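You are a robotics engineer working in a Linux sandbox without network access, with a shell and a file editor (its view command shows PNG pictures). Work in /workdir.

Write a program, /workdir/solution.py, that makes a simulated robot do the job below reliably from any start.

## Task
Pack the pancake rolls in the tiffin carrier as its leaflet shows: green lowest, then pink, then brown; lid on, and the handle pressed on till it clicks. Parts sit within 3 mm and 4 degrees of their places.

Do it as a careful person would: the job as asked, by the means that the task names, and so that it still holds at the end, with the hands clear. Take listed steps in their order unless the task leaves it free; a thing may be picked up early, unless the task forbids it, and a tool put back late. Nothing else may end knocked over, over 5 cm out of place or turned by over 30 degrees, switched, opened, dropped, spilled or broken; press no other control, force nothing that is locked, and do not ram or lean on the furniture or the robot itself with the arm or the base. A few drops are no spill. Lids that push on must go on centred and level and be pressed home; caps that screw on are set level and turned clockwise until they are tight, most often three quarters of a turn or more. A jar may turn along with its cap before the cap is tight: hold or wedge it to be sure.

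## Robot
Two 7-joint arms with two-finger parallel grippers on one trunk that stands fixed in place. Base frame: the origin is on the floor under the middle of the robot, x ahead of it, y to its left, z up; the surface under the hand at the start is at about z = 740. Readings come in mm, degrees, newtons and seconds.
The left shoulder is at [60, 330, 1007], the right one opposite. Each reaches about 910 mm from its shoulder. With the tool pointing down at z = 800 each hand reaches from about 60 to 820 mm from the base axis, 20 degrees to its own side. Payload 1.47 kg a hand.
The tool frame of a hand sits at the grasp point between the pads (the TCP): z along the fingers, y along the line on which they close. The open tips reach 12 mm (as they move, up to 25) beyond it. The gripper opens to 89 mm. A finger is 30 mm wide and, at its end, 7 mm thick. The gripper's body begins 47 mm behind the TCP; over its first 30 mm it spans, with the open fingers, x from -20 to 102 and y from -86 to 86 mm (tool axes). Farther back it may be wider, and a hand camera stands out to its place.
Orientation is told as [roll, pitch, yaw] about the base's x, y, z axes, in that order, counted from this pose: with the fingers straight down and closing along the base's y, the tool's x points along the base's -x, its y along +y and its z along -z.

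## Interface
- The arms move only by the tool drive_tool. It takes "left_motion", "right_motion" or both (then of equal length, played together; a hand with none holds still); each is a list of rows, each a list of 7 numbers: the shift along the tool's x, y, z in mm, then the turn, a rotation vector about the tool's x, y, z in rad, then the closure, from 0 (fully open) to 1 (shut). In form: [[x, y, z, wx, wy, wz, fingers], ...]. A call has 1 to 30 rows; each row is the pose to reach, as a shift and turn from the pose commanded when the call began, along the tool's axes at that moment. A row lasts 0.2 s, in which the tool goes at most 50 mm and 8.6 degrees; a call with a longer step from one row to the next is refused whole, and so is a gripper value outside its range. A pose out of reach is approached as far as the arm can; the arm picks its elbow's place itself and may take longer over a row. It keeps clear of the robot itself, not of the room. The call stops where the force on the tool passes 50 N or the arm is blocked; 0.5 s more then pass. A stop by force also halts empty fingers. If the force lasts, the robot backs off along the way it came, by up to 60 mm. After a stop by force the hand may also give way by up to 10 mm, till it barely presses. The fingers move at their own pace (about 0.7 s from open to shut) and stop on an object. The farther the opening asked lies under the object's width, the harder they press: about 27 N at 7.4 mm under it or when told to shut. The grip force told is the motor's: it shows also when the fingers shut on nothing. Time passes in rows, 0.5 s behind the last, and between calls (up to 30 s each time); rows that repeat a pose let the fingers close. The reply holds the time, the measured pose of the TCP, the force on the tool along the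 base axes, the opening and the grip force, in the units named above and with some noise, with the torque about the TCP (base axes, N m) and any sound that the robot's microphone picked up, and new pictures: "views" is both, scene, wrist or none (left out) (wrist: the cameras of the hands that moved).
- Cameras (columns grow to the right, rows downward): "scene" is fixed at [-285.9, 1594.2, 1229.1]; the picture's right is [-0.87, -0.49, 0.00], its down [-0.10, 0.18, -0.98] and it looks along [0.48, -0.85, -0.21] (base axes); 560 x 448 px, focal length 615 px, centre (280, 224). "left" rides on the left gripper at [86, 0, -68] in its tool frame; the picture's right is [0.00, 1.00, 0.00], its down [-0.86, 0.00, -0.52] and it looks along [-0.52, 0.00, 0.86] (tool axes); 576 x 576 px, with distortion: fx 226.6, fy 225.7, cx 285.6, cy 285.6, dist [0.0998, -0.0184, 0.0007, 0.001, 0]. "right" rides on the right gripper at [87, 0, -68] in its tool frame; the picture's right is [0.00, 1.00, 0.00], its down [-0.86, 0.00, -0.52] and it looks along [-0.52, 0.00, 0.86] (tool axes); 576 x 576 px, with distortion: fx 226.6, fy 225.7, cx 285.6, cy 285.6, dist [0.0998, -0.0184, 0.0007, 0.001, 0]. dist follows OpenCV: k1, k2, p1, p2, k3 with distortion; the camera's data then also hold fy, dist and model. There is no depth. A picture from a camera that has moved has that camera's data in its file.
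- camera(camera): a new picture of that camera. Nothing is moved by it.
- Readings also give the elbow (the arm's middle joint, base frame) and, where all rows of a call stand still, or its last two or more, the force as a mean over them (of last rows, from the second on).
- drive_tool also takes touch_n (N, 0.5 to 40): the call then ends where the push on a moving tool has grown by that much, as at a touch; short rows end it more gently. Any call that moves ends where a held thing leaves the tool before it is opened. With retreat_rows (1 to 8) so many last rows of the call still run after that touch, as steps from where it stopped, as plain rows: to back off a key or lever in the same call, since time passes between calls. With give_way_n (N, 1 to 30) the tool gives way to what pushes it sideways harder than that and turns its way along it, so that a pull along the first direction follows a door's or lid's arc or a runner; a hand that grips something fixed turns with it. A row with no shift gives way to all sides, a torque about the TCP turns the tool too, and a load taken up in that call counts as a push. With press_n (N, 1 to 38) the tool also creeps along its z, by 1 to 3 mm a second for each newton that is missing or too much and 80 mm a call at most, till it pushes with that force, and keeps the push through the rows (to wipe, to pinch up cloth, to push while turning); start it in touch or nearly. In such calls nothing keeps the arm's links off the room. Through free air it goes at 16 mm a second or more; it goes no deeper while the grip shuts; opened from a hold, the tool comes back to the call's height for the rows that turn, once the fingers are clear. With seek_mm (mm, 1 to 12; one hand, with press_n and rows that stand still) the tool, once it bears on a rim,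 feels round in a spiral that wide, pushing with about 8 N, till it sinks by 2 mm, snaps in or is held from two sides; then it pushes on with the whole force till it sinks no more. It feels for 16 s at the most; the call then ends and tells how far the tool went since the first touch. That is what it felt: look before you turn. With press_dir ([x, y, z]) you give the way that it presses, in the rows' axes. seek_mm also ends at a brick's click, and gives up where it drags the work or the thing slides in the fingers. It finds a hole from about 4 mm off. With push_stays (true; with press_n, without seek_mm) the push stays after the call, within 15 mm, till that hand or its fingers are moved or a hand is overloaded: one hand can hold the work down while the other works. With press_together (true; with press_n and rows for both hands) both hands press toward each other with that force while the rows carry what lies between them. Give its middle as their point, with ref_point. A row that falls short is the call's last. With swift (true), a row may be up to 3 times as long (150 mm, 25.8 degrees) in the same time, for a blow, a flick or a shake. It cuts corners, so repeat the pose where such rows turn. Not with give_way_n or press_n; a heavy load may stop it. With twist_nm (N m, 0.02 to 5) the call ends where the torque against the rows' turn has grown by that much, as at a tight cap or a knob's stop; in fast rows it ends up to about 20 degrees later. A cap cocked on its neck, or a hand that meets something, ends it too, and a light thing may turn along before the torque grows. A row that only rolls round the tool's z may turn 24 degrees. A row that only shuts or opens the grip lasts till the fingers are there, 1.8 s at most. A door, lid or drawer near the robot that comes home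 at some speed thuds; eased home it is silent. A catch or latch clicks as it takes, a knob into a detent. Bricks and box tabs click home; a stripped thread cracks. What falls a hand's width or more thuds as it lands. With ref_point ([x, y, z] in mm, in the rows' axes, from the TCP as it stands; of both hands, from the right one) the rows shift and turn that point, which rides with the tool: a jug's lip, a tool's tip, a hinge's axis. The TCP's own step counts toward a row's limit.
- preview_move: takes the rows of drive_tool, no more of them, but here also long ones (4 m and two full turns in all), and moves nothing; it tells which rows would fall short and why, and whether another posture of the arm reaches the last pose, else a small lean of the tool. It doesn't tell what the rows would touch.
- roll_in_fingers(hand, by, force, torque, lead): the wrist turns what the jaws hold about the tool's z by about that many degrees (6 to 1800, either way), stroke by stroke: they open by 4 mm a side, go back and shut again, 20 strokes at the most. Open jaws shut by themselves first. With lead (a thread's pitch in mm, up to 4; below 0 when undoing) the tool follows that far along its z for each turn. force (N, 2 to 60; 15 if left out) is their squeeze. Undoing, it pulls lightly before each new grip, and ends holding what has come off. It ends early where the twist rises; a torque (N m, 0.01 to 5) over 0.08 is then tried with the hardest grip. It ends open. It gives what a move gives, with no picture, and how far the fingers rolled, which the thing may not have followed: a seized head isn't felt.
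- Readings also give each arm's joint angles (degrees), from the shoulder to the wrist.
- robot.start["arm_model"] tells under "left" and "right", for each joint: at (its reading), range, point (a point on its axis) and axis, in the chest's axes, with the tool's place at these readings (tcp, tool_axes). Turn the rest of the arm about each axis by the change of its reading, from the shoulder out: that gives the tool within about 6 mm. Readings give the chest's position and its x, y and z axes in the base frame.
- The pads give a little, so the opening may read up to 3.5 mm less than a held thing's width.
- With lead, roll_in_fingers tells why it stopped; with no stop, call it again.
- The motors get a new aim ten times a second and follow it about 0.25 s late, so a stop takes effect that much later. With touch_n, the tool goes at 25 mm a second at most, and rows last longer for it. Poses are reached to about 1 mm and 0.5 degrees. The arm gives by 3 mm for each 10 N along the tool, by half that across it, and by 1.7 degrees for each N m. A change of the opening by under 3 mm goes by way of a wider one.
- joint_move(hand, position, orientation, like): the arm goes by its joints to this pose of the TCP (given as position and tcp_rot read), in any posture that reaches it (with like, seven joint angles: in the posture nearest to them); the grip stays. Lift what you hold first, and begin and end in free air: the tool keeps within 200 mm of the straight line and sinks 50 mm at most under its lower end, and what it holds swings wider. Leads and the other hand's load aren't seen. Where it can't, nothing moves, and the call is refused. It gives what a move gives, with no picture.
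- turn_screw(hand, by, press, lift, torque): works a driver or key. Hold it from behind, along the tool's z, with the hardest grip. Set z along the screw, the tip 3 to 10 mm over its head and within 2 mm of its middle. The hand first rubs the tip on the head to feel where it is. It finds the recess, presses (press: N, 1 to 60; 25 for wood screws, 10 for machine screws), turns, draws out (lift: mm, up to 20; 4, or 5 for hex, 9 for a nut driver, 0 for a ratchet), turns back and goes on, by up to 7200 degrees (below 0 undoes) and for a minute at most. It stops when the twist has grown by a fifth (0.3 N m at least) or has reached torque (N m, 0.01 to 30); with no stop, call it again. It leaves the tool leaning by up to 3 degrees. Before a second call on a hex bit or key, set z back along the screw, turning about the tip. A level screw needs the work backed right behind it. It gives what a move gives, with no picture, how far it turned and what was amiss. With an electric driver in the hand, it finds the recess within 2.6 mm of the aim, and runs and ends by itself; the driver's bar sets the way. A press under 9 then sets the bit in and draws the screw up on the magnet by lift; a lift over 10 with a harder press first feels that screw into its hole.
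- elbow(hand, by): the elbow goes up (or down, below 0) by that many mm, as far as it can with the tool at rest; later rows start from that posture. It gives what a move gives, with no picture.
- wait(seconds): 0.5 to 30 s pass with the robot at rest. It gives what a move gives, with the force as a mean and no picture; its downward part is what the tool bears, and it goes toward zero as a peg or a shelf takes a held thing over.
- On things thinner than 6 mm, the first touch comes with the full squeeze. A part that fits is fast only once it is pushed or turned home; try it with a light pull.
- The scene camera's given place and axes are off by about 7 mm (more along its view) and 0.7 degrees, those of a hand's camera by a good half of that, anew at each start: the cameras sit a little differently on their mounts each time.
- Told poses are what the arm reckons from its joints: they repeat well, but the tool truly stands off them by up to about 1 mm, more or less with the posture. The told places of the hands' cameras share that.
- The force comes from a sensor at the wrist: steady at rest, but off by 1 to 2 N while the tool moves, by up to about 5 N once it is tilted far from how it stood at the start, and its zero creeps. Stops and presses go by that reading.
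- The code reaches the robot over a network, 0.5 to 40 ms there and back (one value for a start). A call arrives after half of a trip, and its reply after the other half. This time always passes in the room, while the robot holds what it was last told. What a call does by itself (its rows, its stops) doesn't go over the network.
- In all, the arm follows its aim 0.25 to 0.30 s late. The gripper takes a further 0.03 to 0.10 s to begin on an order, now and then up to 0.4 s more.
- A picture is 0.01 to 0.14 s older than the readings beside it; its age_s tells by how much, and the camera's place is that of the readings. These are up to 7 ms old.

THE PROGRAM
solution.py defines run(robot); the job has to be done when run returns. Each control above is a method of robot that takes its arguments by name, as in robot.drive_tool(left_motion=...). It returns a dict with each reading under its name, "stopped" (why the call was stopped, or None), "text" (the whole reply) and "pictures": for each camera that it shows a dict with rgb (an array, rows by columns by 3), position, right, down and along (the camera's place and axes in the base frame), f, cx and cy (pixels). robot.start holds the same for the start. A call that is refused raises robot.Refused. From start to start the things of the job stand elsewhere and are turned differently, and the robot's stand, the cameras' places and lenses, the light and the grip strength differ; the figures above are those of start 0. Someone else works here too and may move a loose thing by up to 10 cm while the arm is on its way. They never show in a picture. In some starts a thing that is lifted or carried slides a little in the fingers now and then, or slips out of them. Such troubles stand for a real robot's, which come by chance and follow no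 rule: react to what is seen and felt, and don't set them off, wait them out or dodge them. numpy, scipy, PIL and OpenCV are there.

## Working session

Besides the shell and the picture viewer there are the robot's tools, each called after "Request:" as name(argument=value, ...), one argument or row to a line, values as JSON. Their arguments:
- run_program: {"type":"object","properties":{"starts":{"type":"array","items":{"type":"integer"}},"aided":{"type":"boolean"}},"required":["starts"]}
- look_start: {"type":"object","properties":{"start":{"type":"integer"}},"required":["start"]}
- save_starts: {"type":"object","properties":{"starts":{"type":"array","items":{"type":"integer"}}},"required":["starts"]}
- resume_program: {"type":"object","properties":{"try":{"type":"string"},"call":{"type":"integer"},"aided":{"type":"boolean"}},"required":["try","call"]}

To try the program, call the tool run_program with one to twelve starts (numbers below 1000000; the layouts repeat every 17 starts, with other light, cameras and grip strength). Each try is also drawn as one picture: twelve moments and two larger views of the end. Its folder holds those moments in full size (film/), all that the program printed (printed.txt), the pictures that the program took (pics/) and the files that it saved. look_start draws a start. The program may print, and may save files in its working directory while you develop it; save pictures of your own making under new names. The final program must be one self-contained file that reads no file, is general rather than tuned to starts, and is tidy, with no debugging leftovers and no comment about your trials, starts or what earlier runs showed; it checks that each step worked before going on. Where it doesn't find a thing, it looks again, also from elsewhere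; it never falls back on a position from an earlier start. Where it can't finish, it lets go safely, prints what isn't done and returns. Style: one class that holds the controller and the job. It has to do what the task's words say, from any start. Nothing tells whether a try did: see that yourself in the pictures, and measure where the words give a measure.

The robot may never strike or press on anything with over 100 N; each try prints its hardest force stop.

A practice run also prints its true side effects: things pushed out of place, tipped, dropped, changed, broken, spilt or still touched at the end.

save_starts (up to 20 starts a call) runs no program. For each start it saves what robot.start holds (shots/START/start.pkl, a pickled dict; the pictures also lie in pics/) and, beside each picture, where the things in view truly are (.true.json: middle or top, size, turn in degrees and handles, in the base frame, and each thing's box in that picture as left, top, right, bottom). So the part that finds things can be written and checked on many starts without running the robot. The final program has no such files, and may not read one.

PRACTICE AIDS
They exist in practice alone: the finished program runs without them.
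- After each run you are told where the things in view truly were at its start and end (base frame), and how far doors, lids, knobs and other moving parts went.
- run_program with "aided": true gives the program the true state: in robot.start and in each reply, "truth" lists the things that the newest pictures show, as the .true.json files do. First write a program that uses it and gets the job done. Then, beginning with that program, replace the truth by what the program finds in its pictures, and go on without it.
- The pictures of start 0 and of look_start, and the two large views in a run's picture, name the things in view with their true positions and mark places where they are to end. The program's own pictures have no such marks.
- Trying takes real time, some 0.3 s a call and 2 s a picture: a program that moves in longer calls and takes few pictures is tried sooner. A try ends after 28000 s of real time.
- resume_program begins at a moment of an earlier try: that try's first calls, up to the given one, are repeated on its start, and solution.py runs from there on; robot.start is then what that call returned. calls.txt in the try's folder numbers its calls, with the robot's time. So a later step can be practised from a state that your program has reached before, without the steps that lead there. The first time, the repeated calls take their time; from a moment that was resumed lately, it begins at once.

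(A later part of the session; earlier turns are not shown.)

View /tmp/a.png

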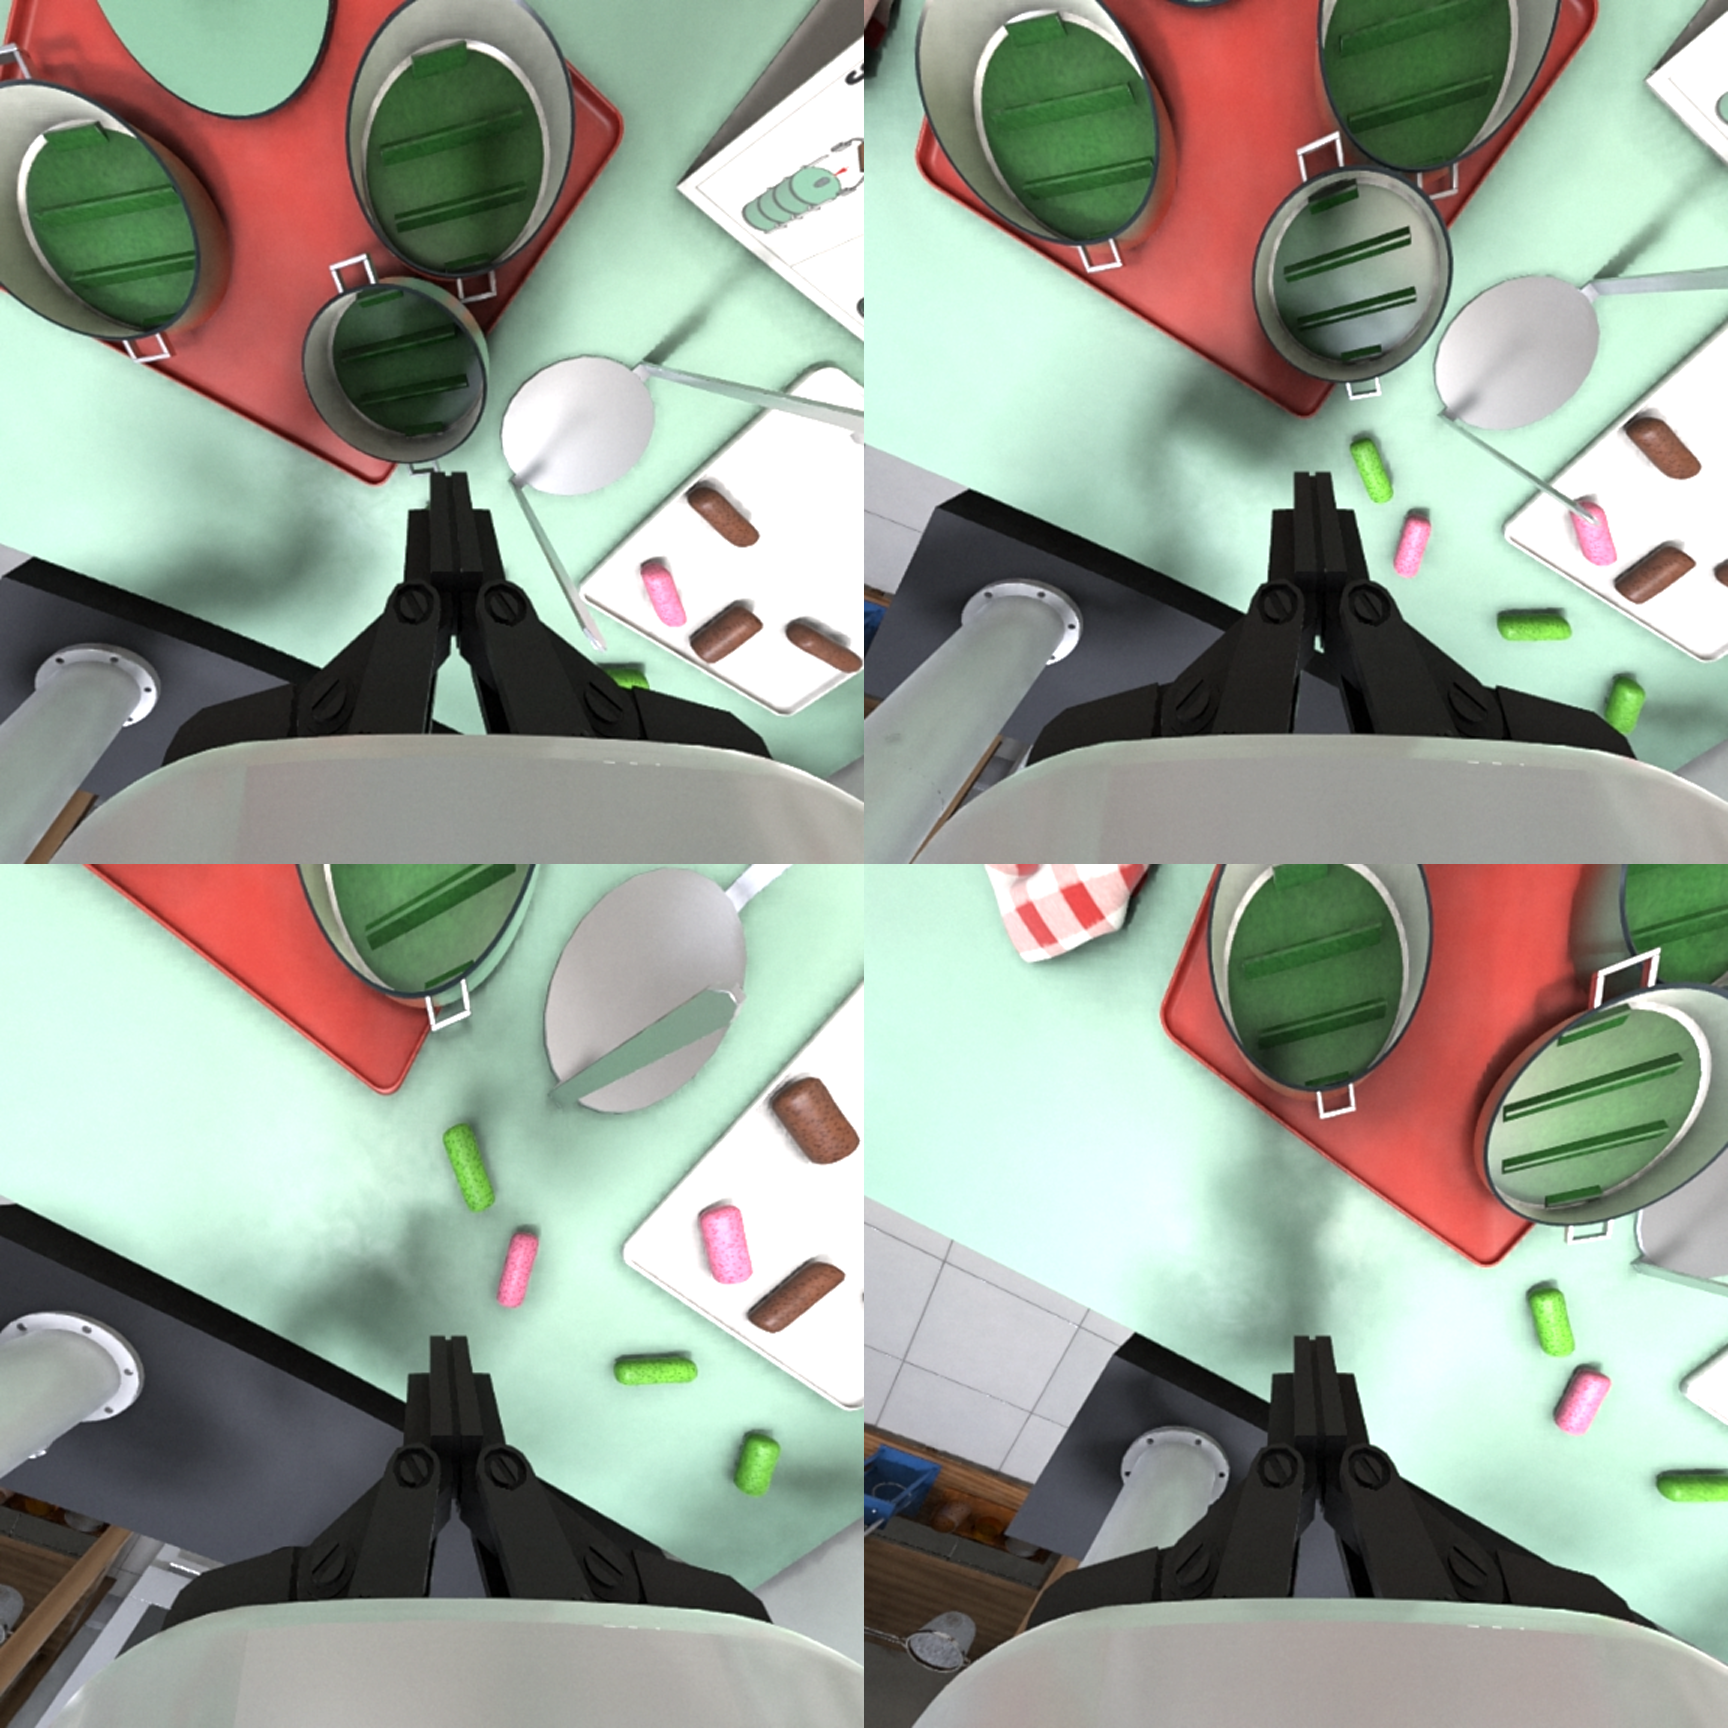

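```bash
cd /workdir && wc -l src/*.py && cat src/10_head.py src/20_parts.py src/30_core.py
```

```text
  211 src/10_head.py
  152 src/20_parts.py
  225 src/30_core.py
   76 src/40_look.py
  201 src/50_find.py
  176 src/60_watch.py
  246 src/70_handle.py
  135 src/80_job.py
 1422 total
"""Packs pancake rolls into a tiffin carrier with two arms and their hand cameras.

The leaflet's order is kept: tin, three green rolls, tin, three pink, tin, three brown, lid, handle.
Lengths are in mm, angles in degrees, and poses are 4 x 4 matrices in the base frame.
"""
import itertools
from contextlib import suppress
from functools import lru_cache, partial
from types import SimpleNamespace

import cv2
import numpy as np
from numpy.linalg import inv, norm
from scipy.optimize import least_squares
from scipy.spatial.transform import Rotation

# The robot.
SIDE = {"left": 1, "right": -1}
SHOULDER = {hand: np.array([60.0, 330.0 * side, 1007.0]) for hand, side in SIDE.items()}
PARKED = {hand: np.array([340.0, 360.0 * side, 1047.0]) for hand, side in SIDE.items()}
OTHER = {"left": "right", "right": "left"}
FINGERS_DOWN = np.diag([-1.0, 1.0, -1.0])
FULL_OPENING = 89.0
CAMERA_IN_TOOL = np.array([86.0, 0.0, -68.0])
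UPPER_ARM, FOREARM, WRIST_OFFSET, HAND_LENGTH = 298.0, 351.0, 76.0, 247.0
ELBOW_SWING = 33.0
HOVER = 60.0
UP = np.array([0.0, 0.0, 1.0])

# The room, counted from the table's far right corner.
TABLE_Z = 740.0
WALL_GAP = 8.0
SHELF_DEPTH, SHELF_HEIGHT = 180.0, 485.0

# The parts. A part's x axis is its long one. Its origin is under its middle, but a roll's is in its middle.
TRAY_FLOOR = 4.0
BASE_HEIGHT = 5.0
POST_RADIUS = 80.8
POST_HEIGHT = 180.0
TIN_HEIGHT = 45.0
TIN_FLOOR = 4.0
LUG_HEIGHT = 41.0
BEDS, BED_PITCH = (-1, 1, 0), 42.0
ROLL_MIDDLE = 12.0
ASTRIDE_OPENING = 20.0
LID_PLUG = 7.0
GRIP_HEIGHT = 58.5
SOCKET_DEPTH = 18.0
LEAFLET_LEAN = 24.0
OVER_POSTS = TABLE_Z + POST_HEIGHT + 12
LAYERS = ("green", "pink", "brown")

# How far a believed pose may be off, along and about a part's own axes.
RESTING = (8, 8, 1, 0.3, 0.3, 8)
LOOSE = (4, 4, 3, 3, 3, 4)
FALLEN = (8, 8, 10, 10, 10, 8)
ROLLED = (8, 8, 10, 0.5, 12, 8)
PINCHED = (4, 0.5, 2, 0.3, 5, 0.2)

# How many pixels to either side of an outline its edges are sought, round by round.
SEARCH = (12, 8, 5, 3, 2, 2)
WIDE_SEARCH = (18, 12, 8, 5, 3, 2)

# The places of the table that are searched.
MAP_STEP = 2.5
MAP = np.stack(np.meshgrid(np.arange(180, 1150, MAP_STEP), np.arange(-750, 700, MAP_STEP), 0.0, indexing="ij"), -1)[:, :, 0]


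def pose_of(position=(0, 0, 0), rotation=None, yaw=0.0):
    pose = np.eye(4)
    pose[:3, :3] = Rotation.from_euler("z", yaw, degrees=True).as_matrix() if rotation is None else rotation
    pose[:3, 3] = position
    return pose


def nudge(vector):
    """The pose made of a shift and a rotation vector."""
    return pose_of(vector[:3], Rotation.from_rotvec(vector[3:], degrees=True).as_matrix())


def shifted(pose, offset):
    return pose_of(pose[:3, 3] + offset, pose[:3, :3])


def backed_off(tool, distance):
    return shifted(tool, -distance * tool[:3, 2])


def upright(pose):
    return pose_of(pose[:3, 3], yaw=yaw_of(pose))


def among(thing, things):
    return any(thing is other for other in things)


def apply(pose, points):
    return np.asarray(points, float) @ pose[:3, :3].T + pose[:3, 3]


def unit(vectors):
    return vectors / np.maximum(norm(vectors, axis=-1, keepdims=True), 1e-9)


def wrap(angle, period=360.0):
    return (angle + period / 2) % period - period / 2


def bearing(vector):
    return np.degrees(np.arctan2(vector[1], vector[0]))


def yaw_of(pose):
    return bearing(pose[:, 0])


def tilt_of(pose):
    return np.degrees(np.arccos(np.clip(pose[2, 2], -1, 1)))


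def gap(first, second):
    """Distance and angle between two poses."""
    turn = Rotation.from_matrix(first[:3, :3].T @ second[:3, :3])
    return norm(first[:3, 3] - second[:3, 3]), np.degrees(turn.magnitude())


def attitude(azimuth, lean=0.0, tilt=0.0):
    """Tool axes with the camera toward the azimuth, the hand leant to the left of it and tilted away from it."""
    return Rotation.from_euler("ZXY", [azimuth + 180, lean, tilt], degrees=True).as_matrix() @ FINGERS_DOWN


def ring(radius, z, count=72):
    angles = np.linspace(0, 2 * np.pi, count, endpoint=False)
    return np.c_[radius * np.cos(angles), radius * np.sin(angles), np.full(count, z)]


def block(*values):
    """All combinations of the values, one in each row."""
    return np.array(list(itertools.product(*values)), float)


def fingertip(opening):
    """How far the fingertips reach beyond the TCP."""
    return np.sqrt(55.0 ** 2 - (opening / 2 - 9) ** 2) - 29.8


@lru_cache(maxsize=None)
def hand_shape(opening):
    """Points on each convex piece of a hand, in the tool frame. A piece joins two sections (x, x, y, y, z)."""
    y, tip = opening / 2, fingertip(opening)
    finger = [((-13, 13, y, y + 6.5, tip), (-15.5, 15.5, y, y + 7, tip - 3), 5),
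              ((-15.5, 15.5, y, y + 7, tip - 3), (-15.5, 15.5, y, y + 7, tip - 40), 7),
              ((-9, 9, y + 7, y + 13.5, tip - 11), (-9, 9, y + 7, y + 13.5, tip - 45), 7),
              ((-15, 15, y + 3, y + 17.5, tip - 42), (-15, 15, 13, 28, -70), 9),
              ((-6, 6, y + 10, y + 18, tip - 49), (-6, 6, y + 20, y + 51, tip - 69), 9),
              ((-6, 6, y + 20, y + 51, tip - 69), (-6, 6, 40, 55, -80), 13)]
    body = [((-24, 28, -52, 52, -52), (-37, 37, -48, 48, -150), 14),
            ((-58, -35, -17, 17, -82), (-58, -35, -17, 17, -120), 14),
            ((72, 104, -14, 14, -66), (72, 108, -14, 14, -100), 14),
            ((70, 82, -6, 6, -88), (35, 45, -6, 6, -127), 14),
            ((-40, 40, -50, 50, -150), (-48, 48, -48, 48, -295), 18)]

    def surface(first, last, step):
        first, last = np.array(first, float), np.array(last, float)
        extent = np.maximum(first[[1, 3]] - first[[0, 2]], last[[1, 3]] - last[[0, 2]])
        grid = block(*(np.linspace(0, 1, int(size / step) + 2) for size in (*extent, abs(last - first).max())))
        u, v, w = grid[((grid == 0) | (grid == 1)).any(axis=1)].T
        x0, x1, y0, y1, z = (first + np.outer(w, last - first)).T
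        return np.c_[x0 + u * (x1 - x0), y0 + v * (y1 - y0), z]

    fingers = [surface(*piece) * [1, side, 1] for piece in finger for side in (1, -1)]
    return SimpleNamespace(fingers=fingers, points=np.vstack(fingers + [surface(*piece) for piece in body]))


def project(view, points):
    """Pixels of base-frame points. Those outside the lens's field land off the picture."""
    local = (np.asarray(points, float) - view.camera[:3, 3]) @ view.camera[:3, :3]
    flat = local[..., :2] / np.maximum(local[..., 2:], 1e-6)
    flat = flat / np.maximum(norm(flat, axis=-1, keepdims=True) / 2.0, 1.0)
    x, y = flat[..., 0], flat[..., 1]
    k1, k2, p1, p2, k3 = view.distortion
    r2 = x * x + y * y
    radial = 1 + r2 * (k1 + r2 * (k2 + r2 * k3))
    bent = np.stack([x * radial + 2 * p1 * x * y + p2 * (r2 + 2 * x * x),
                     y * radial + 2 * p2 * x * y + p1 * (r2 + 2 * y * y)], axis=-1)
    return bent * view.lens[[0, 1], [0, 1]] + view.lens[:2, 2]


def sight_lines(view, pixels):
    """Directions of pixels in the camera's own axes."""
    pixels = np.asarray(pixels, float).reshape(-1, 1, 2)
    flat = cv2.undistortPointsIter(pixels, view.lens, view.distortion, None, None, (3, 30, 1e-4)).reshape(-1, 2)
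    return unit(np.c_[flat, np.ones(len(flat))])


def on_level(view, pixels, z):
    """The points at height z that the pixels show."""
    lines, eye = sight_lines(view, pixels) @ view.camera[:3, :3].T, view.camera[:3, 3]
    return eye + lines * (z - eye[2]) / np.minimum(lines[:, 2:], -0.02)


def sample(image, pixels):
    """Image values at pixels, and zero outside of it."""
    grid = np.asarray(pixels, np.float32).reshape(len(pixels), -1, 2)
    return cv2.remap(image, grid, None, cv2.INTER_LINEAR).reshape(pixels.shape[:-1] + image.shape[2:])


def blur(image, sigma):
    return cv2.GaussianBlur(image, (0, 0), sigma)




def lathe(*profile):
    return np.vstack([ring(radius, z, 48) for radius, z in profile])


def roll_skin():
    section = ring(1, 0, 32)[:, :2]
    section = np.sign(section) * abs(section) ** 0.86 * [13.0, 12.3]
    profile = ((27.4, 1.0), (33.0, 0.9), (35.7, 0.7), (37.0, 0.4))
    return np.vstack([np.c_[np.full(32, end * x), section * scale] for x, scale in profile for end in (1, -1)])


def both(points, colour="", thickness=0.0):
    """An outline and its twin across the middle of the part."""
    return [(np.multiply(points, [side, side, 1]), colour, thickness) for side in (1, -1)]


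def part(patch, solids, outlines, count=1, stance=(0, 0, 0, 0, 0, 0), falls=(), openings=None):
    """The model of a kind of part.

    patch: colour, height and size (or diameter) of what shows best from above.
    solids: spans of |x|, |y| and z (or of radius and z) and the rounding of the blocks that it is made of.
    outlines: points, colour and thickness of the convex pieces whose edges show in pictures.
    stance: its pose at rest, from the floor under the patch.
    falls: other poses in which it may lie after a fall.
    openings: of the fingers, to go round it, to hold it, as they then read, and to let it go.
    """
    skin = np.vstack([points for points, _, _ in outlines])
    radius = max(norm([xs[1], ys[1] if ys else 0, zs[1]]) for xs, ys, zs, _ in solids)
    corners = np.vstack([block((-xs[1], xs[1]), (-(ys or xs)[1], (ys or xs)[1]), zs) for xs, ys, zs, _ in solids])
    return SimpleNamespace(patch=patch, solids=solids, outlines=outlines, count=count, stance=nudge(np.array(stance)),
                           falls=[nudge(np.array(fall)) for fall in falls], openings=openings, skin=skin, radius=radius, corners=corners)


def tray(length, width, colour):
    x, y = length / 2, width / 2
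    return part(patch=(colour, 8, (length, width)),
                solids=[((-x, x), (-y, y), (-20, TRAY_FLOOR), 0), ((x - 8, x), (-y, y), (0, 12), 2),
                        ((-x, x), (y - 8, y), (0, 12), 2)],
                outlines=[(block((-x, x), (-y, y), [11]), colour, 0)])


PROPPED = [(0, 0, 17, *tilt) for tilt in ring(14, 0, 6)]

PARTS = {
    "red tray": tray(360, 350, "red"),
    "white tray": tray(320, 310, "grey"),
    "frame": part(
        patch=("grey", BASE_HEIGHT, (140,)),
        solids=[((-70, 70), None, (0, BASE_HEIGHT), 0), ((79, 82.6), (-8, 8), (0, POST_HEIGHT), 0)],
        outlines=[(ring(70.5, BASE_HEIGHT), "grey", 0), *both(block((70, 82.5), (-8, 8), [4]), "grey"),
                  *both(np.vstack([block((79.5, 82.4), (-8, 8), (0, 172)), block((80, 82), (-3, 3), [POST_HEIGHT])]))]),
    "leaflet": part(
        patch=("grey", 5, (420, 40)), stance=(0, -15, 0, -LEAFLET_LEAN, 0, 0),
        solids=[((-210, 210), (-6, 6), (0, 297), 0)],
        outlines=[(block(x, [-6], z), "", 0) for x, z in (((-210, 210), [0]), ([-210], (0, 120)), ([210], (0, 120)))]),
    "tin": part(
        count=3, patch=("leaf", TIN_FLOOR + 3, (126,)), falls=PROPPED, openings=(24, 0, 6, 16),
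        solids=[((-68, 68), None, (0, TIN_FLOOR), 0), ((68.4, 71.4), None, (0, TIN_HEIGHT), 1),
                ((70, 87.5), (10.5, 13), (40, 42), 0), ((84.5, 87.5), (-13, 13), (40, 42), 0),
                ((16.5, 25.5), (-51, 51), (1, 12), 4.4)],
        outlines=[(ring(70.1, 43.8), "dark", 1.2), (ring(70.1, 43.8), "light", -1.2), (ring(65.2, TIN_FLOOR), "leaf", 0),
                  *both(block((70.5, 87), (-13.2, 13.2), [41])), *both(block((70.8, 84.4), (-10.6, 10.6), [41]))]),
    "lid": part(
        patch=("black", 30, (25,)), falls=PROPPED, openings=(45, 0, 25, 40),
        solids=[((-73.5, 73.5), None, (4, 11), 3), ((-12, 12), None, (0, 36), 2)],
        outlines=[(ring(71.8, 11.5), "light", 0), (ring(72, 9), "dark", 1.3),
                  (lathe((12, 21.5), (12, 35), (10.5, 36)), "dark", 0)]),
    "handle": part(
        patch=("brown", GRIP_HEIGHT, (90, 20)), openings=(42, 0, 20.5, 38),
        falls=[(0, 0, 13, 93, 0, 0), (0, 0, 13, -93, 0, 0)],
        solids=[((-45, 45), (-10, 10), (48.5, 68.5), 9), ((74.7, 86.3), (-12.3, 12.3), (0, 22), 0),
                ((40, 62), (-3, 3), (54, 61.5), 3), ((65, 73), (-3, 3), (44, 52), 3), ((76, 84), (-3, 3), (20, 42), 3)],
        outlines=[(lathe((8.3, -44.7), (10.3, -42.6), (10.3, 42.6), (8.3, 44.7))[:, ::-1] + GRIP_HEIGHT * UP, "brown", 0),
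                  *both([[57.5, 0, GRIP_HEIGHT], [81, 0, 37.4]], thickness=3.1),
                  *both(block((74.8, 86), (-12.2, 12.2), (0, 22)))]),
    **{colour: part(
        count=3, patch=(colour, 14, (75, 28)), stance=(0, 0, ROLL_MIDDLE, 0, 0, 0), openings=(36, 25, 25.3, 29.2),
        solids=[((-37.5, 37.5), (-13.5, 13.5), (-12, 12), 11)],
        outlines=[(roll_skin(), colour, 0)]) for colour in LAYERS},
}

# Spans of log(red / green), log(blue / green) and log(brightness), counted from the table's own.
COLOURS = {
    "table": ((-0.14, 0.09), (-0.16, 0.09), (-1.6, 1)),
    "grey": ((0.11, 0.33), (0.0, 0.3), (-0.9, 2)),
    "black": ((-0.2, 0.35), (0.05, 0.5), (-5, -0.9)),
    "red": ((0.8, 2), (-0.3, 0.2), (-2.5, 1)),
    "leaf": ((-0.9, -0.03), (-0.9, -0.16), (-2.8, -0.2)),
    "green": ((-0.7, 0.1), (-2, -0.4), (-2, 1)),
    "pink": ((0.42, 1.2), (0.18, 0.6), (-1.6, 1)),
    "brown": ((0.33, 0.9), (-0.5, 0.14), (-2.6, 0.5)),
}


def distance_to(thing, points):
    """Signed distances from base-frame points to a part."""
    x, y, z = np.moveaxis((points - thing.pose[:3, 3]) @ thing.pose[:3, :3], -1, 0)
    nearest = np.inf
    for xs, ys, zs, rounding in PARTS[thing.kind].solids:
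        spans = ((abs(x), xs), (abs(y), ys), (z, zs)) if ys else ((np.hypot(x, y), xs), (z, zs))
        beyond = np.array([np.maximum(low - value, value - high) + rounding for value, (low, high) in spans])
        nearest = np.minimum(nearest, norm(beyond.clip(0), axis=0) + beyond.max(axis=0).clip(None, 0) - rounding)
    return nearest


def silhouette(points, eye, spacing):
    """Points along the outline of a convex piece as an eye sees it, with tangents and outward normals."""
    ahead = unit(points.mean(axis=0) - eye)
    right = unit(np.cross(ahead, [0.6, 0.8, 0.01]))
    flat = (points - eye) @ np.c_[right, np.cross(ahead, right)] / ((points - eye) @ ahead).clip(1)[:, None]
    corners = points[cv2.convexHull(flat.astype(np.float32), returnPoints=False)[:, 0]]
    sides = np.roll(corners, -1, axis=0) - corners
    ends = np.cumsum(norm(sides, axis=1))
    along = np.arange(spacing / 2, ends[-1], spacing)
    index = np.searchsorted(ends, along)
    tangents = unit(sides[index])
    outline = corners[index] + sides[index] - tangents * (ends[index] - along)[:, None]
    return outline, tangents, unit(np.cross(tangents, outline - eye))


@lru_cache(maxsize=None)
def grips(kind, cramped=False):
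    """The ways to hold a part: the tool's pose in the part's frame, and how awkward that is."""
    def grip(point, azimuth, lean, tilt, depth, penalty=0.0):
        axes = attitude(azimuth, lean, tilt)
        return (pose_of(point + axes[:, 2] * (depth - fingertip(PARTS[kind].openings[2])), axes),
                ((tilt - 14) / 28) ** 2 + (lean / 22) ** 2 + penalty)

    def roll_grip(azimuth, lean, tilt, shallow=0, off_middle=0):
        """The fingertips stay just off the floor, and what they cover of the roll's axis is centred."""
        depth = min(3.0, 11.5 - shallow - abs(lean) * 0.36 - abs(tilt) * 0.22)
        covered = np.clip(depth / np.tan(np.radians(abs(tilt) + 0.1)), -8, 15.5)
        ahead = (np.sign(tilt) * (15.5 - covered) / 2 + off_middle) * np.cos(np.radians(azimuth))
        return grip([ahead, 0, 0], azimuth, lean, tilt, depth, (shallow / 5) ** 2 + abs(off_middle) / 10)

    if kind == "tin":
        return [grip([0, 69.5 * side, TIN_HEIGHT - 24], azimuth, 0, tilt, 0)
                for side, azimuth, tilt in block((1, -1), (0, 180), (-12, -5, 3, 12, 20, 28, 35))]
    if kind == "lid":
        return [grip(27 * UP, azimuth, 0, tilt, 7 - tilt / 8)
                for azimuth, tilt in block(range(0, 360, 20), (5, 15, 25, 35, 45))]
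    if kind == "handle":
        leans = (-90, -80, -70, *range(-40, 41, 10), 70, 80, 90)
        return [grip(GRIP_HEIGHT * UP, azimuth, lean, tilt, 12 if abs(lean) < 45 else 2.5)
                for azimuth, lean, tilt in block((0, 180), leans, (-15, -5, 5, 15, 25, 35))]
    if cramped:
        ways = block((0, 180), range(-20, 21, 5), range(-24, 49, 12), (0, 3.5, 7), (-12, 0, 12))
        return [roll_grip(*way) for way in ways if abs(way[1]) * 0.36 + way[3] < 11]
    leans, tilts = (-18, -15, -7, 0, 7, 15, 18), (-22, -10, 0, 10, 19, 25, 31, 37)
    return [roll_grip(*way) for way in block((0, 180), leans, tilts)]


class TiffinPacker:
    """The controller of both arms and the packing job.

    One hand works at a time while the other is parked. An attempt that goes wrong raises RuntimeError and is made anew.
    """

    def __init__(self, robot):
        self.robot = robot
        self.state = robot.start
        self.hand = "left"
        self.opening = {hand: FULL_OPENING for hand in SIDE}
        self.mount = {hand: np.eye(4) for hand in SIDE}
        self.table_colour = {}
        self.on_table = np.zeros(MAP.shape[:2], bool)
        self.corner = MAP[-1, 0] + TABLE_Z * UP
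        self.things = [SimpleNamespace(kind=kind, pose=None) for kind in PARTS for _ in range(PARTS[kind].count)]
        self.frame = self.of_kind("frame")[0]
        self.stack = [self.frame]
        self.packed_rolls = []
        self.load = None
        self.in_hand = np.eye(4)
        self.errand = None
        self.unchecked = None
        self.attempts = {hand: [] for hand in SIDE}
        self.eased = []
        self.sounds = []

    def of_kind(self, kind):
        return [thing for thing in self.things if thing.kind == kind]

    def others(self, *these):
        """The parts whose places are known, but for these."""
        return [thing for thing in self.things if thing.pose is not None and not among(thing, these)]

    # ---------------------------------------------------------------- moving

    @property
    def tool(self):
        """The measured pose of the working hand."""
        turn = Rotation.from_euler("xyz", self.reading("tcp_rot"), degrees=True)
        return pose_of(self.reading("position"), turn.as_matrix() @ FINGERS_DOWN)

    def reading(self, name):
        return self.state[f"{self.hand}_{name}"]

    def drive(self, poses, **options):
        """Plays one row for each pose, and tells why the call stopped, if it did."""
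        back, closure = inv(self.tool), 1 - self.opening[self.hand] / FULL_OPENING
        steps = [back @ pose for pose in poses]
        rows = [np.r_[step[:3, 3], Rotation.from_matrix(step[:3, :3]).as_rotvec(), closure].tolist() for step in steps]
        self.state = self.robot.drive_tool(**{f"{self.hand}_motion": rows}, **options)
        self.sounds += [line for line in self.state["text"].splitlines() if line.startswith("heard")]
        if self.load:
            self.load.pose = self.tool @ self.in_hand
        return self.state["stopped"]

    def coordinates(self, pose):
        """Position and attitude angles, with the azimuth counted so that the wrist never crosses its end stop."""
        azimuth, lean, tilt = Rotation.from_matrix(pose[:3, :3] @ FINGERS_DOWN).as_euler("ZXY", degrees=True)
        ahead = bearing(pose[:3, 3] - SHOULDER[self.hand]) + 15 * SIDE[self.hand]
        return np.r_[pose[:3, 3], ahead + wrap(azimuth - 180 - ahead), lean, tilt]

    def between(self, waypoints, step):
        """Poses along straight legs, a row apart."""
        poses = []
        for start, end in zip(waypoints, waypoints[1:]):
            start, end = self.coordinates(start), self.coordinates(end)
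            change = abs(end - start)
            count = int(np.ceil(max(norm(change[:3]) / step, (change[3] + norm(change[4:])) / 7.5)))
            poses += [pose_of(at[:3], attitude(*at[3:])) for at in np.linspace(start, end, count + 1)[1:]]
        return poses

    def move(self, *waypoints, step=35.0, **options):
        """Goes straight through the waypoints, and tells why it stopped short, if it did."""
        poses = self.between([self.tool, *waypoints], step) + [waypoints[-1]]
        while poses:
            count = self.mind_elbow(poses[:30]) if step > 20 else 30
            stopped = self.drive(poses[:count], **options)
            if stopped and "left the tool" in stopped and not self.load:
                return self.move(*waypoints, step=step, **options)
            if stopped:
                return stopped
            poses = poses[count:]
        return None

    def links(self, joints):
        """A point on each joint's axis, the axes and the tool's pose, for joint angles of the working arm."""
        model, points, axes = self.robot.start["arm_model"][self.hand], [], []
        link = pose_of(self.robot.start["chest position"])
        for angle, point, axis in zip(np.subtract(joints, model["at"]), model["point"], model["axis"]):
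            points.append(apply(link, point))
            axes.append(link[:3, :3] @ axis)
            turn = Rotation.from_rotvec(np.multiply(axis, angle), degrees=True).as_matrix()
            link = link @ pose_of(point - turn @ point, turn)
        return np.array(points), np.array(axes), link @ pose_of(model["tcp"], np.transpose(model["tool_axes"]))

    def swing(self, joints):
        """How far the elbow is swung inward, and how far it has to rise to get nearer to its usual swing."""
        shoulder, _, _, elbow, wrist, _, _ = self.links(joints)[0]
        inward = unit(np.cross(wrist - shoulder, UP))
        upward = unit(np.cross(inward, wrist - shoulder))
        offset = [(elbow - shoulder) @ upward, (elbow - shoulder) @ inward * SIDE[self.hand]]
        wanted = np.radians(ELBOW_SWING) if offset[1] > 0 else 0.0
        return bearing(offset), (norm(offset) * np.cos(wanted) - offset[0]) * upward[2]

    def mind_elbow(self, poses):
        """Keeps the elbow inward, off the side wall. Tells through how many of the poses it will stay there."""
        swing, rise = self.swing(self.reading("joint angles"))
        if abs(swing - ELBOW_SWING) > 10 and abs(rise) > 5:
            self.state = self.robot.elbow(hand=self.hand, by=float(rise))
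        joints = np.array(self.reading("joint angles"), float)
        allowed = max(18.0, abs(self.swing(joints)[0] - ELBOW_SWING) + 4)
        for count, pose in enumerate(poses):
            points, axes, tool = self.links(joints)
            miss = np.r_[(pose - tool)[:3, 3], Rotation.from_matrix(pose[:3, :3] @ tool[:3, :3].T).as_rotvec()]
            jacobian = np.c_[np.cross(axes, tool[:3, 3] - points), axes].T
            joints += np.degrees(np.linalg.pinv(jacobian) @ miss)
            if abs(self.swing(joints)[0] - ELBOW_SWING) > allowed:
                return max(count, 1)
        return len(poses)

    def set_opening(self, opening):
        """Moves the fingers alone."""
        self.opening[self.hand] = opening
        if self.drive([self.tool] * 2):
            self.drive([self.tool] * 2)

    @staticmethod
    def arm_at(tool, hand):
        """Where the elbow, the wrist and the back of the hand are for a pose of the tool."""
        axis, shoulder, swing = tool[:3, 2], SHOULDER[hand], np.radians(ELBOW_SWING * SIDE[hand])
        back, elbow = tool[:3, 3] - HAND_LENGTH * axis, shoulder + [50, -120 * SIDE[hand], 120]
        for _ in range(2):
            wrist = back - WRIST_OFFSET * unit(back - elbow - axis * ((back - elbow) @ axis))
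            span, out = norm(wrist - shoulder), unit(wrist - shoulder)
            bend = np.arccos(np.clip((UPPER_ARM ** 2 + span ** 2 - FOREARM ** 2) / (2 * UPPER_ARM * span), -1, 1))
            aside = unit(np.cos(swing) * (UP - out * out[2]) + np.sin(swing) * np.array([out[1], -out[0], 0]))
            elbow = shoulder + UPPER_ARM * (np.cos(bend) * out + np.sin(bend) * aside)
        return elbow, wrist, back

    def strain(self, tool, hand):
        """How hard a pose is for an arm while the other is parked: zero when easy, and one at the limit."""
        elbow, wrist, back = self.arm_at(tool, hand)
        span = norm(wrist - SHOULDER[hand])
        twist = np.degrees(np.arccos(np.clip(unit(back - wrist) @ tool[:3, 0], -1, 1)))
        kink = np.degrees(np.arctan2(unit(back - wrist) @ (wrist - elbow), tool[:3, 2] @ (wrist - elbow)))
        apart = norm((np.array([tool[:3, 3], back]) - PARKED[OTHER[hand]] - [30, 0, 0])[:, :2], axis=1).min()
        return max(0.0, (span - 590) / 50, (330 - span) / 70, (twist - 100) / 50, (40 - kink) / 25, (320 - apart) / 100)

    def room_for(self, points, *ignored):
        """The least distance from points to the table, the walls, the shelf and the parts, up to 40 mm."""
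        x, y, z = (points - self.corner).T
        shelf = np.hypot((-SHELF_DEPTH - x).clip(0), (SHELF_HEIGHT - z).clip(0))
        least = min(40.0, z.min(), WALL_GAP - x.max(), WALL_GAP + y.min(), shelf.min() - 10)
        for thing in self.others(*ignored):
            corners = apply(thing.pose, PARTS[thing.kind].corners)
            near = points[points[:, 2] < corners[:, 2].max() + abs(least)]
            near = near[((near > corners.min(axis=0) - abs(least)) & (near < corners.max(axis=0) + abs(least))).all(axis=1)]
            if len(near):
                least = min(least, distance_to(thing, near).min())
        return least

    def hand_points(self, tools, hand, opening, stride=1):
        """Points on the hand and under the forearm, at each of the poses."""
        points = []
        for tool in tools:
            elbow, wrist, _ = self.arm_at(tool, hand)
            forearm = np.linspace(wrist, elbow, 8)[:, None] + 55 * np.vstack([np.eye(3), -np.eye(3)])
            points += [apply(tool, hand_shape(round(opening)).points[::stride]), forearm.reshape(-1, 3)]
        return np.vstack(points)

    def free_room(self, tools):
        """The room that the working hand and its load have at these poses; negative if one is out of reach."""
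        strain = max(self.strain(tool, self.hand) for tool in tools)
        if strain > 1.2:
            return -100 * strain
        opening = max(self.opening[self.hand], self.reading("grip_width"))
        load = [apply(tool @ self.in_hand, PARTS[self.load.kind].skin[::2]) for tool in tools] if self.load else []
        return self.room_for(np.vstack([self.hand_points(tools, self.hand, opening, 3), *load]), self.load)

    def headroom(self, tool):
        """How far the hand and its load are above the posts at a pose."""
        points = [hand_shape(round(self.opening[self.hand])).points]
        points += [apply(self.in_hand, PARTS[self.load.kind].skin)] if self.load else []
        return apply(tool, np.vstack(points))[:, 2].min() - OVER_POSTS

    def travel(self, goal):
        """Goes to a pose by an arch over the posts, wherever they may stand by now, and feels its way down."""
        def raised(pose, extra, pull):
            inward = unit((SHOULDER[self.hand] - pose[:3, 3]) * [1, 1, 0])
            return shifted(pose, max(extra - self.headroom(pose), 0) * UP + pull * inward)

        start, best, most = self.tool, None, -np.inf
        wanted = min(15.0, self.free_room([start]) - 2, self.free_room([goal]) - 2)
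        for extra, first, second in sorted(block((0, 40), (0, 40, 80), (0, 40, 80)), key=sum):
            arch = [raised(start, extra, first), raised(goal, extra, second)]
            room = self.free_room(self.between([start, *arch, goal], 25) + [goal])
            if room > most + 1:
                best, most = arch, room
            if room >= wanted:
                break
        if most < min(wanted, 1.0):
            raise RuntimeError("the hand has no clear way")
        if self.headroom(goal) > -5:
            stopped = self.move(*best, goal)
        else:
            stopped = self.move(*best) or self.move(goal, step=25, touch_n=3)
        if stopped or gap(self.tool, goal)[0] > 8:
            raise RuntimeError("the hand was stopped on its way")

    def park(self):
        self.travel(pose_of(PARKED[self.hand], attitude(0)))

    def work_with(self, hand):
        if hand != self.hand:
            self.park()
            self.hand = hand

    def unwind(self):
        """Brings the arm by its joints into a posture with the elbow inward and the camera in front."""
        self.state = self.robot.joint_move(hand=self.hand, position=[540, 240 * SIDE[self.hand], TABLE_Z + 340],
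                                           orientation=[0, 0, 180], like=[89, 16, -88, 97, 16, 82, 0])
        self.park()
```

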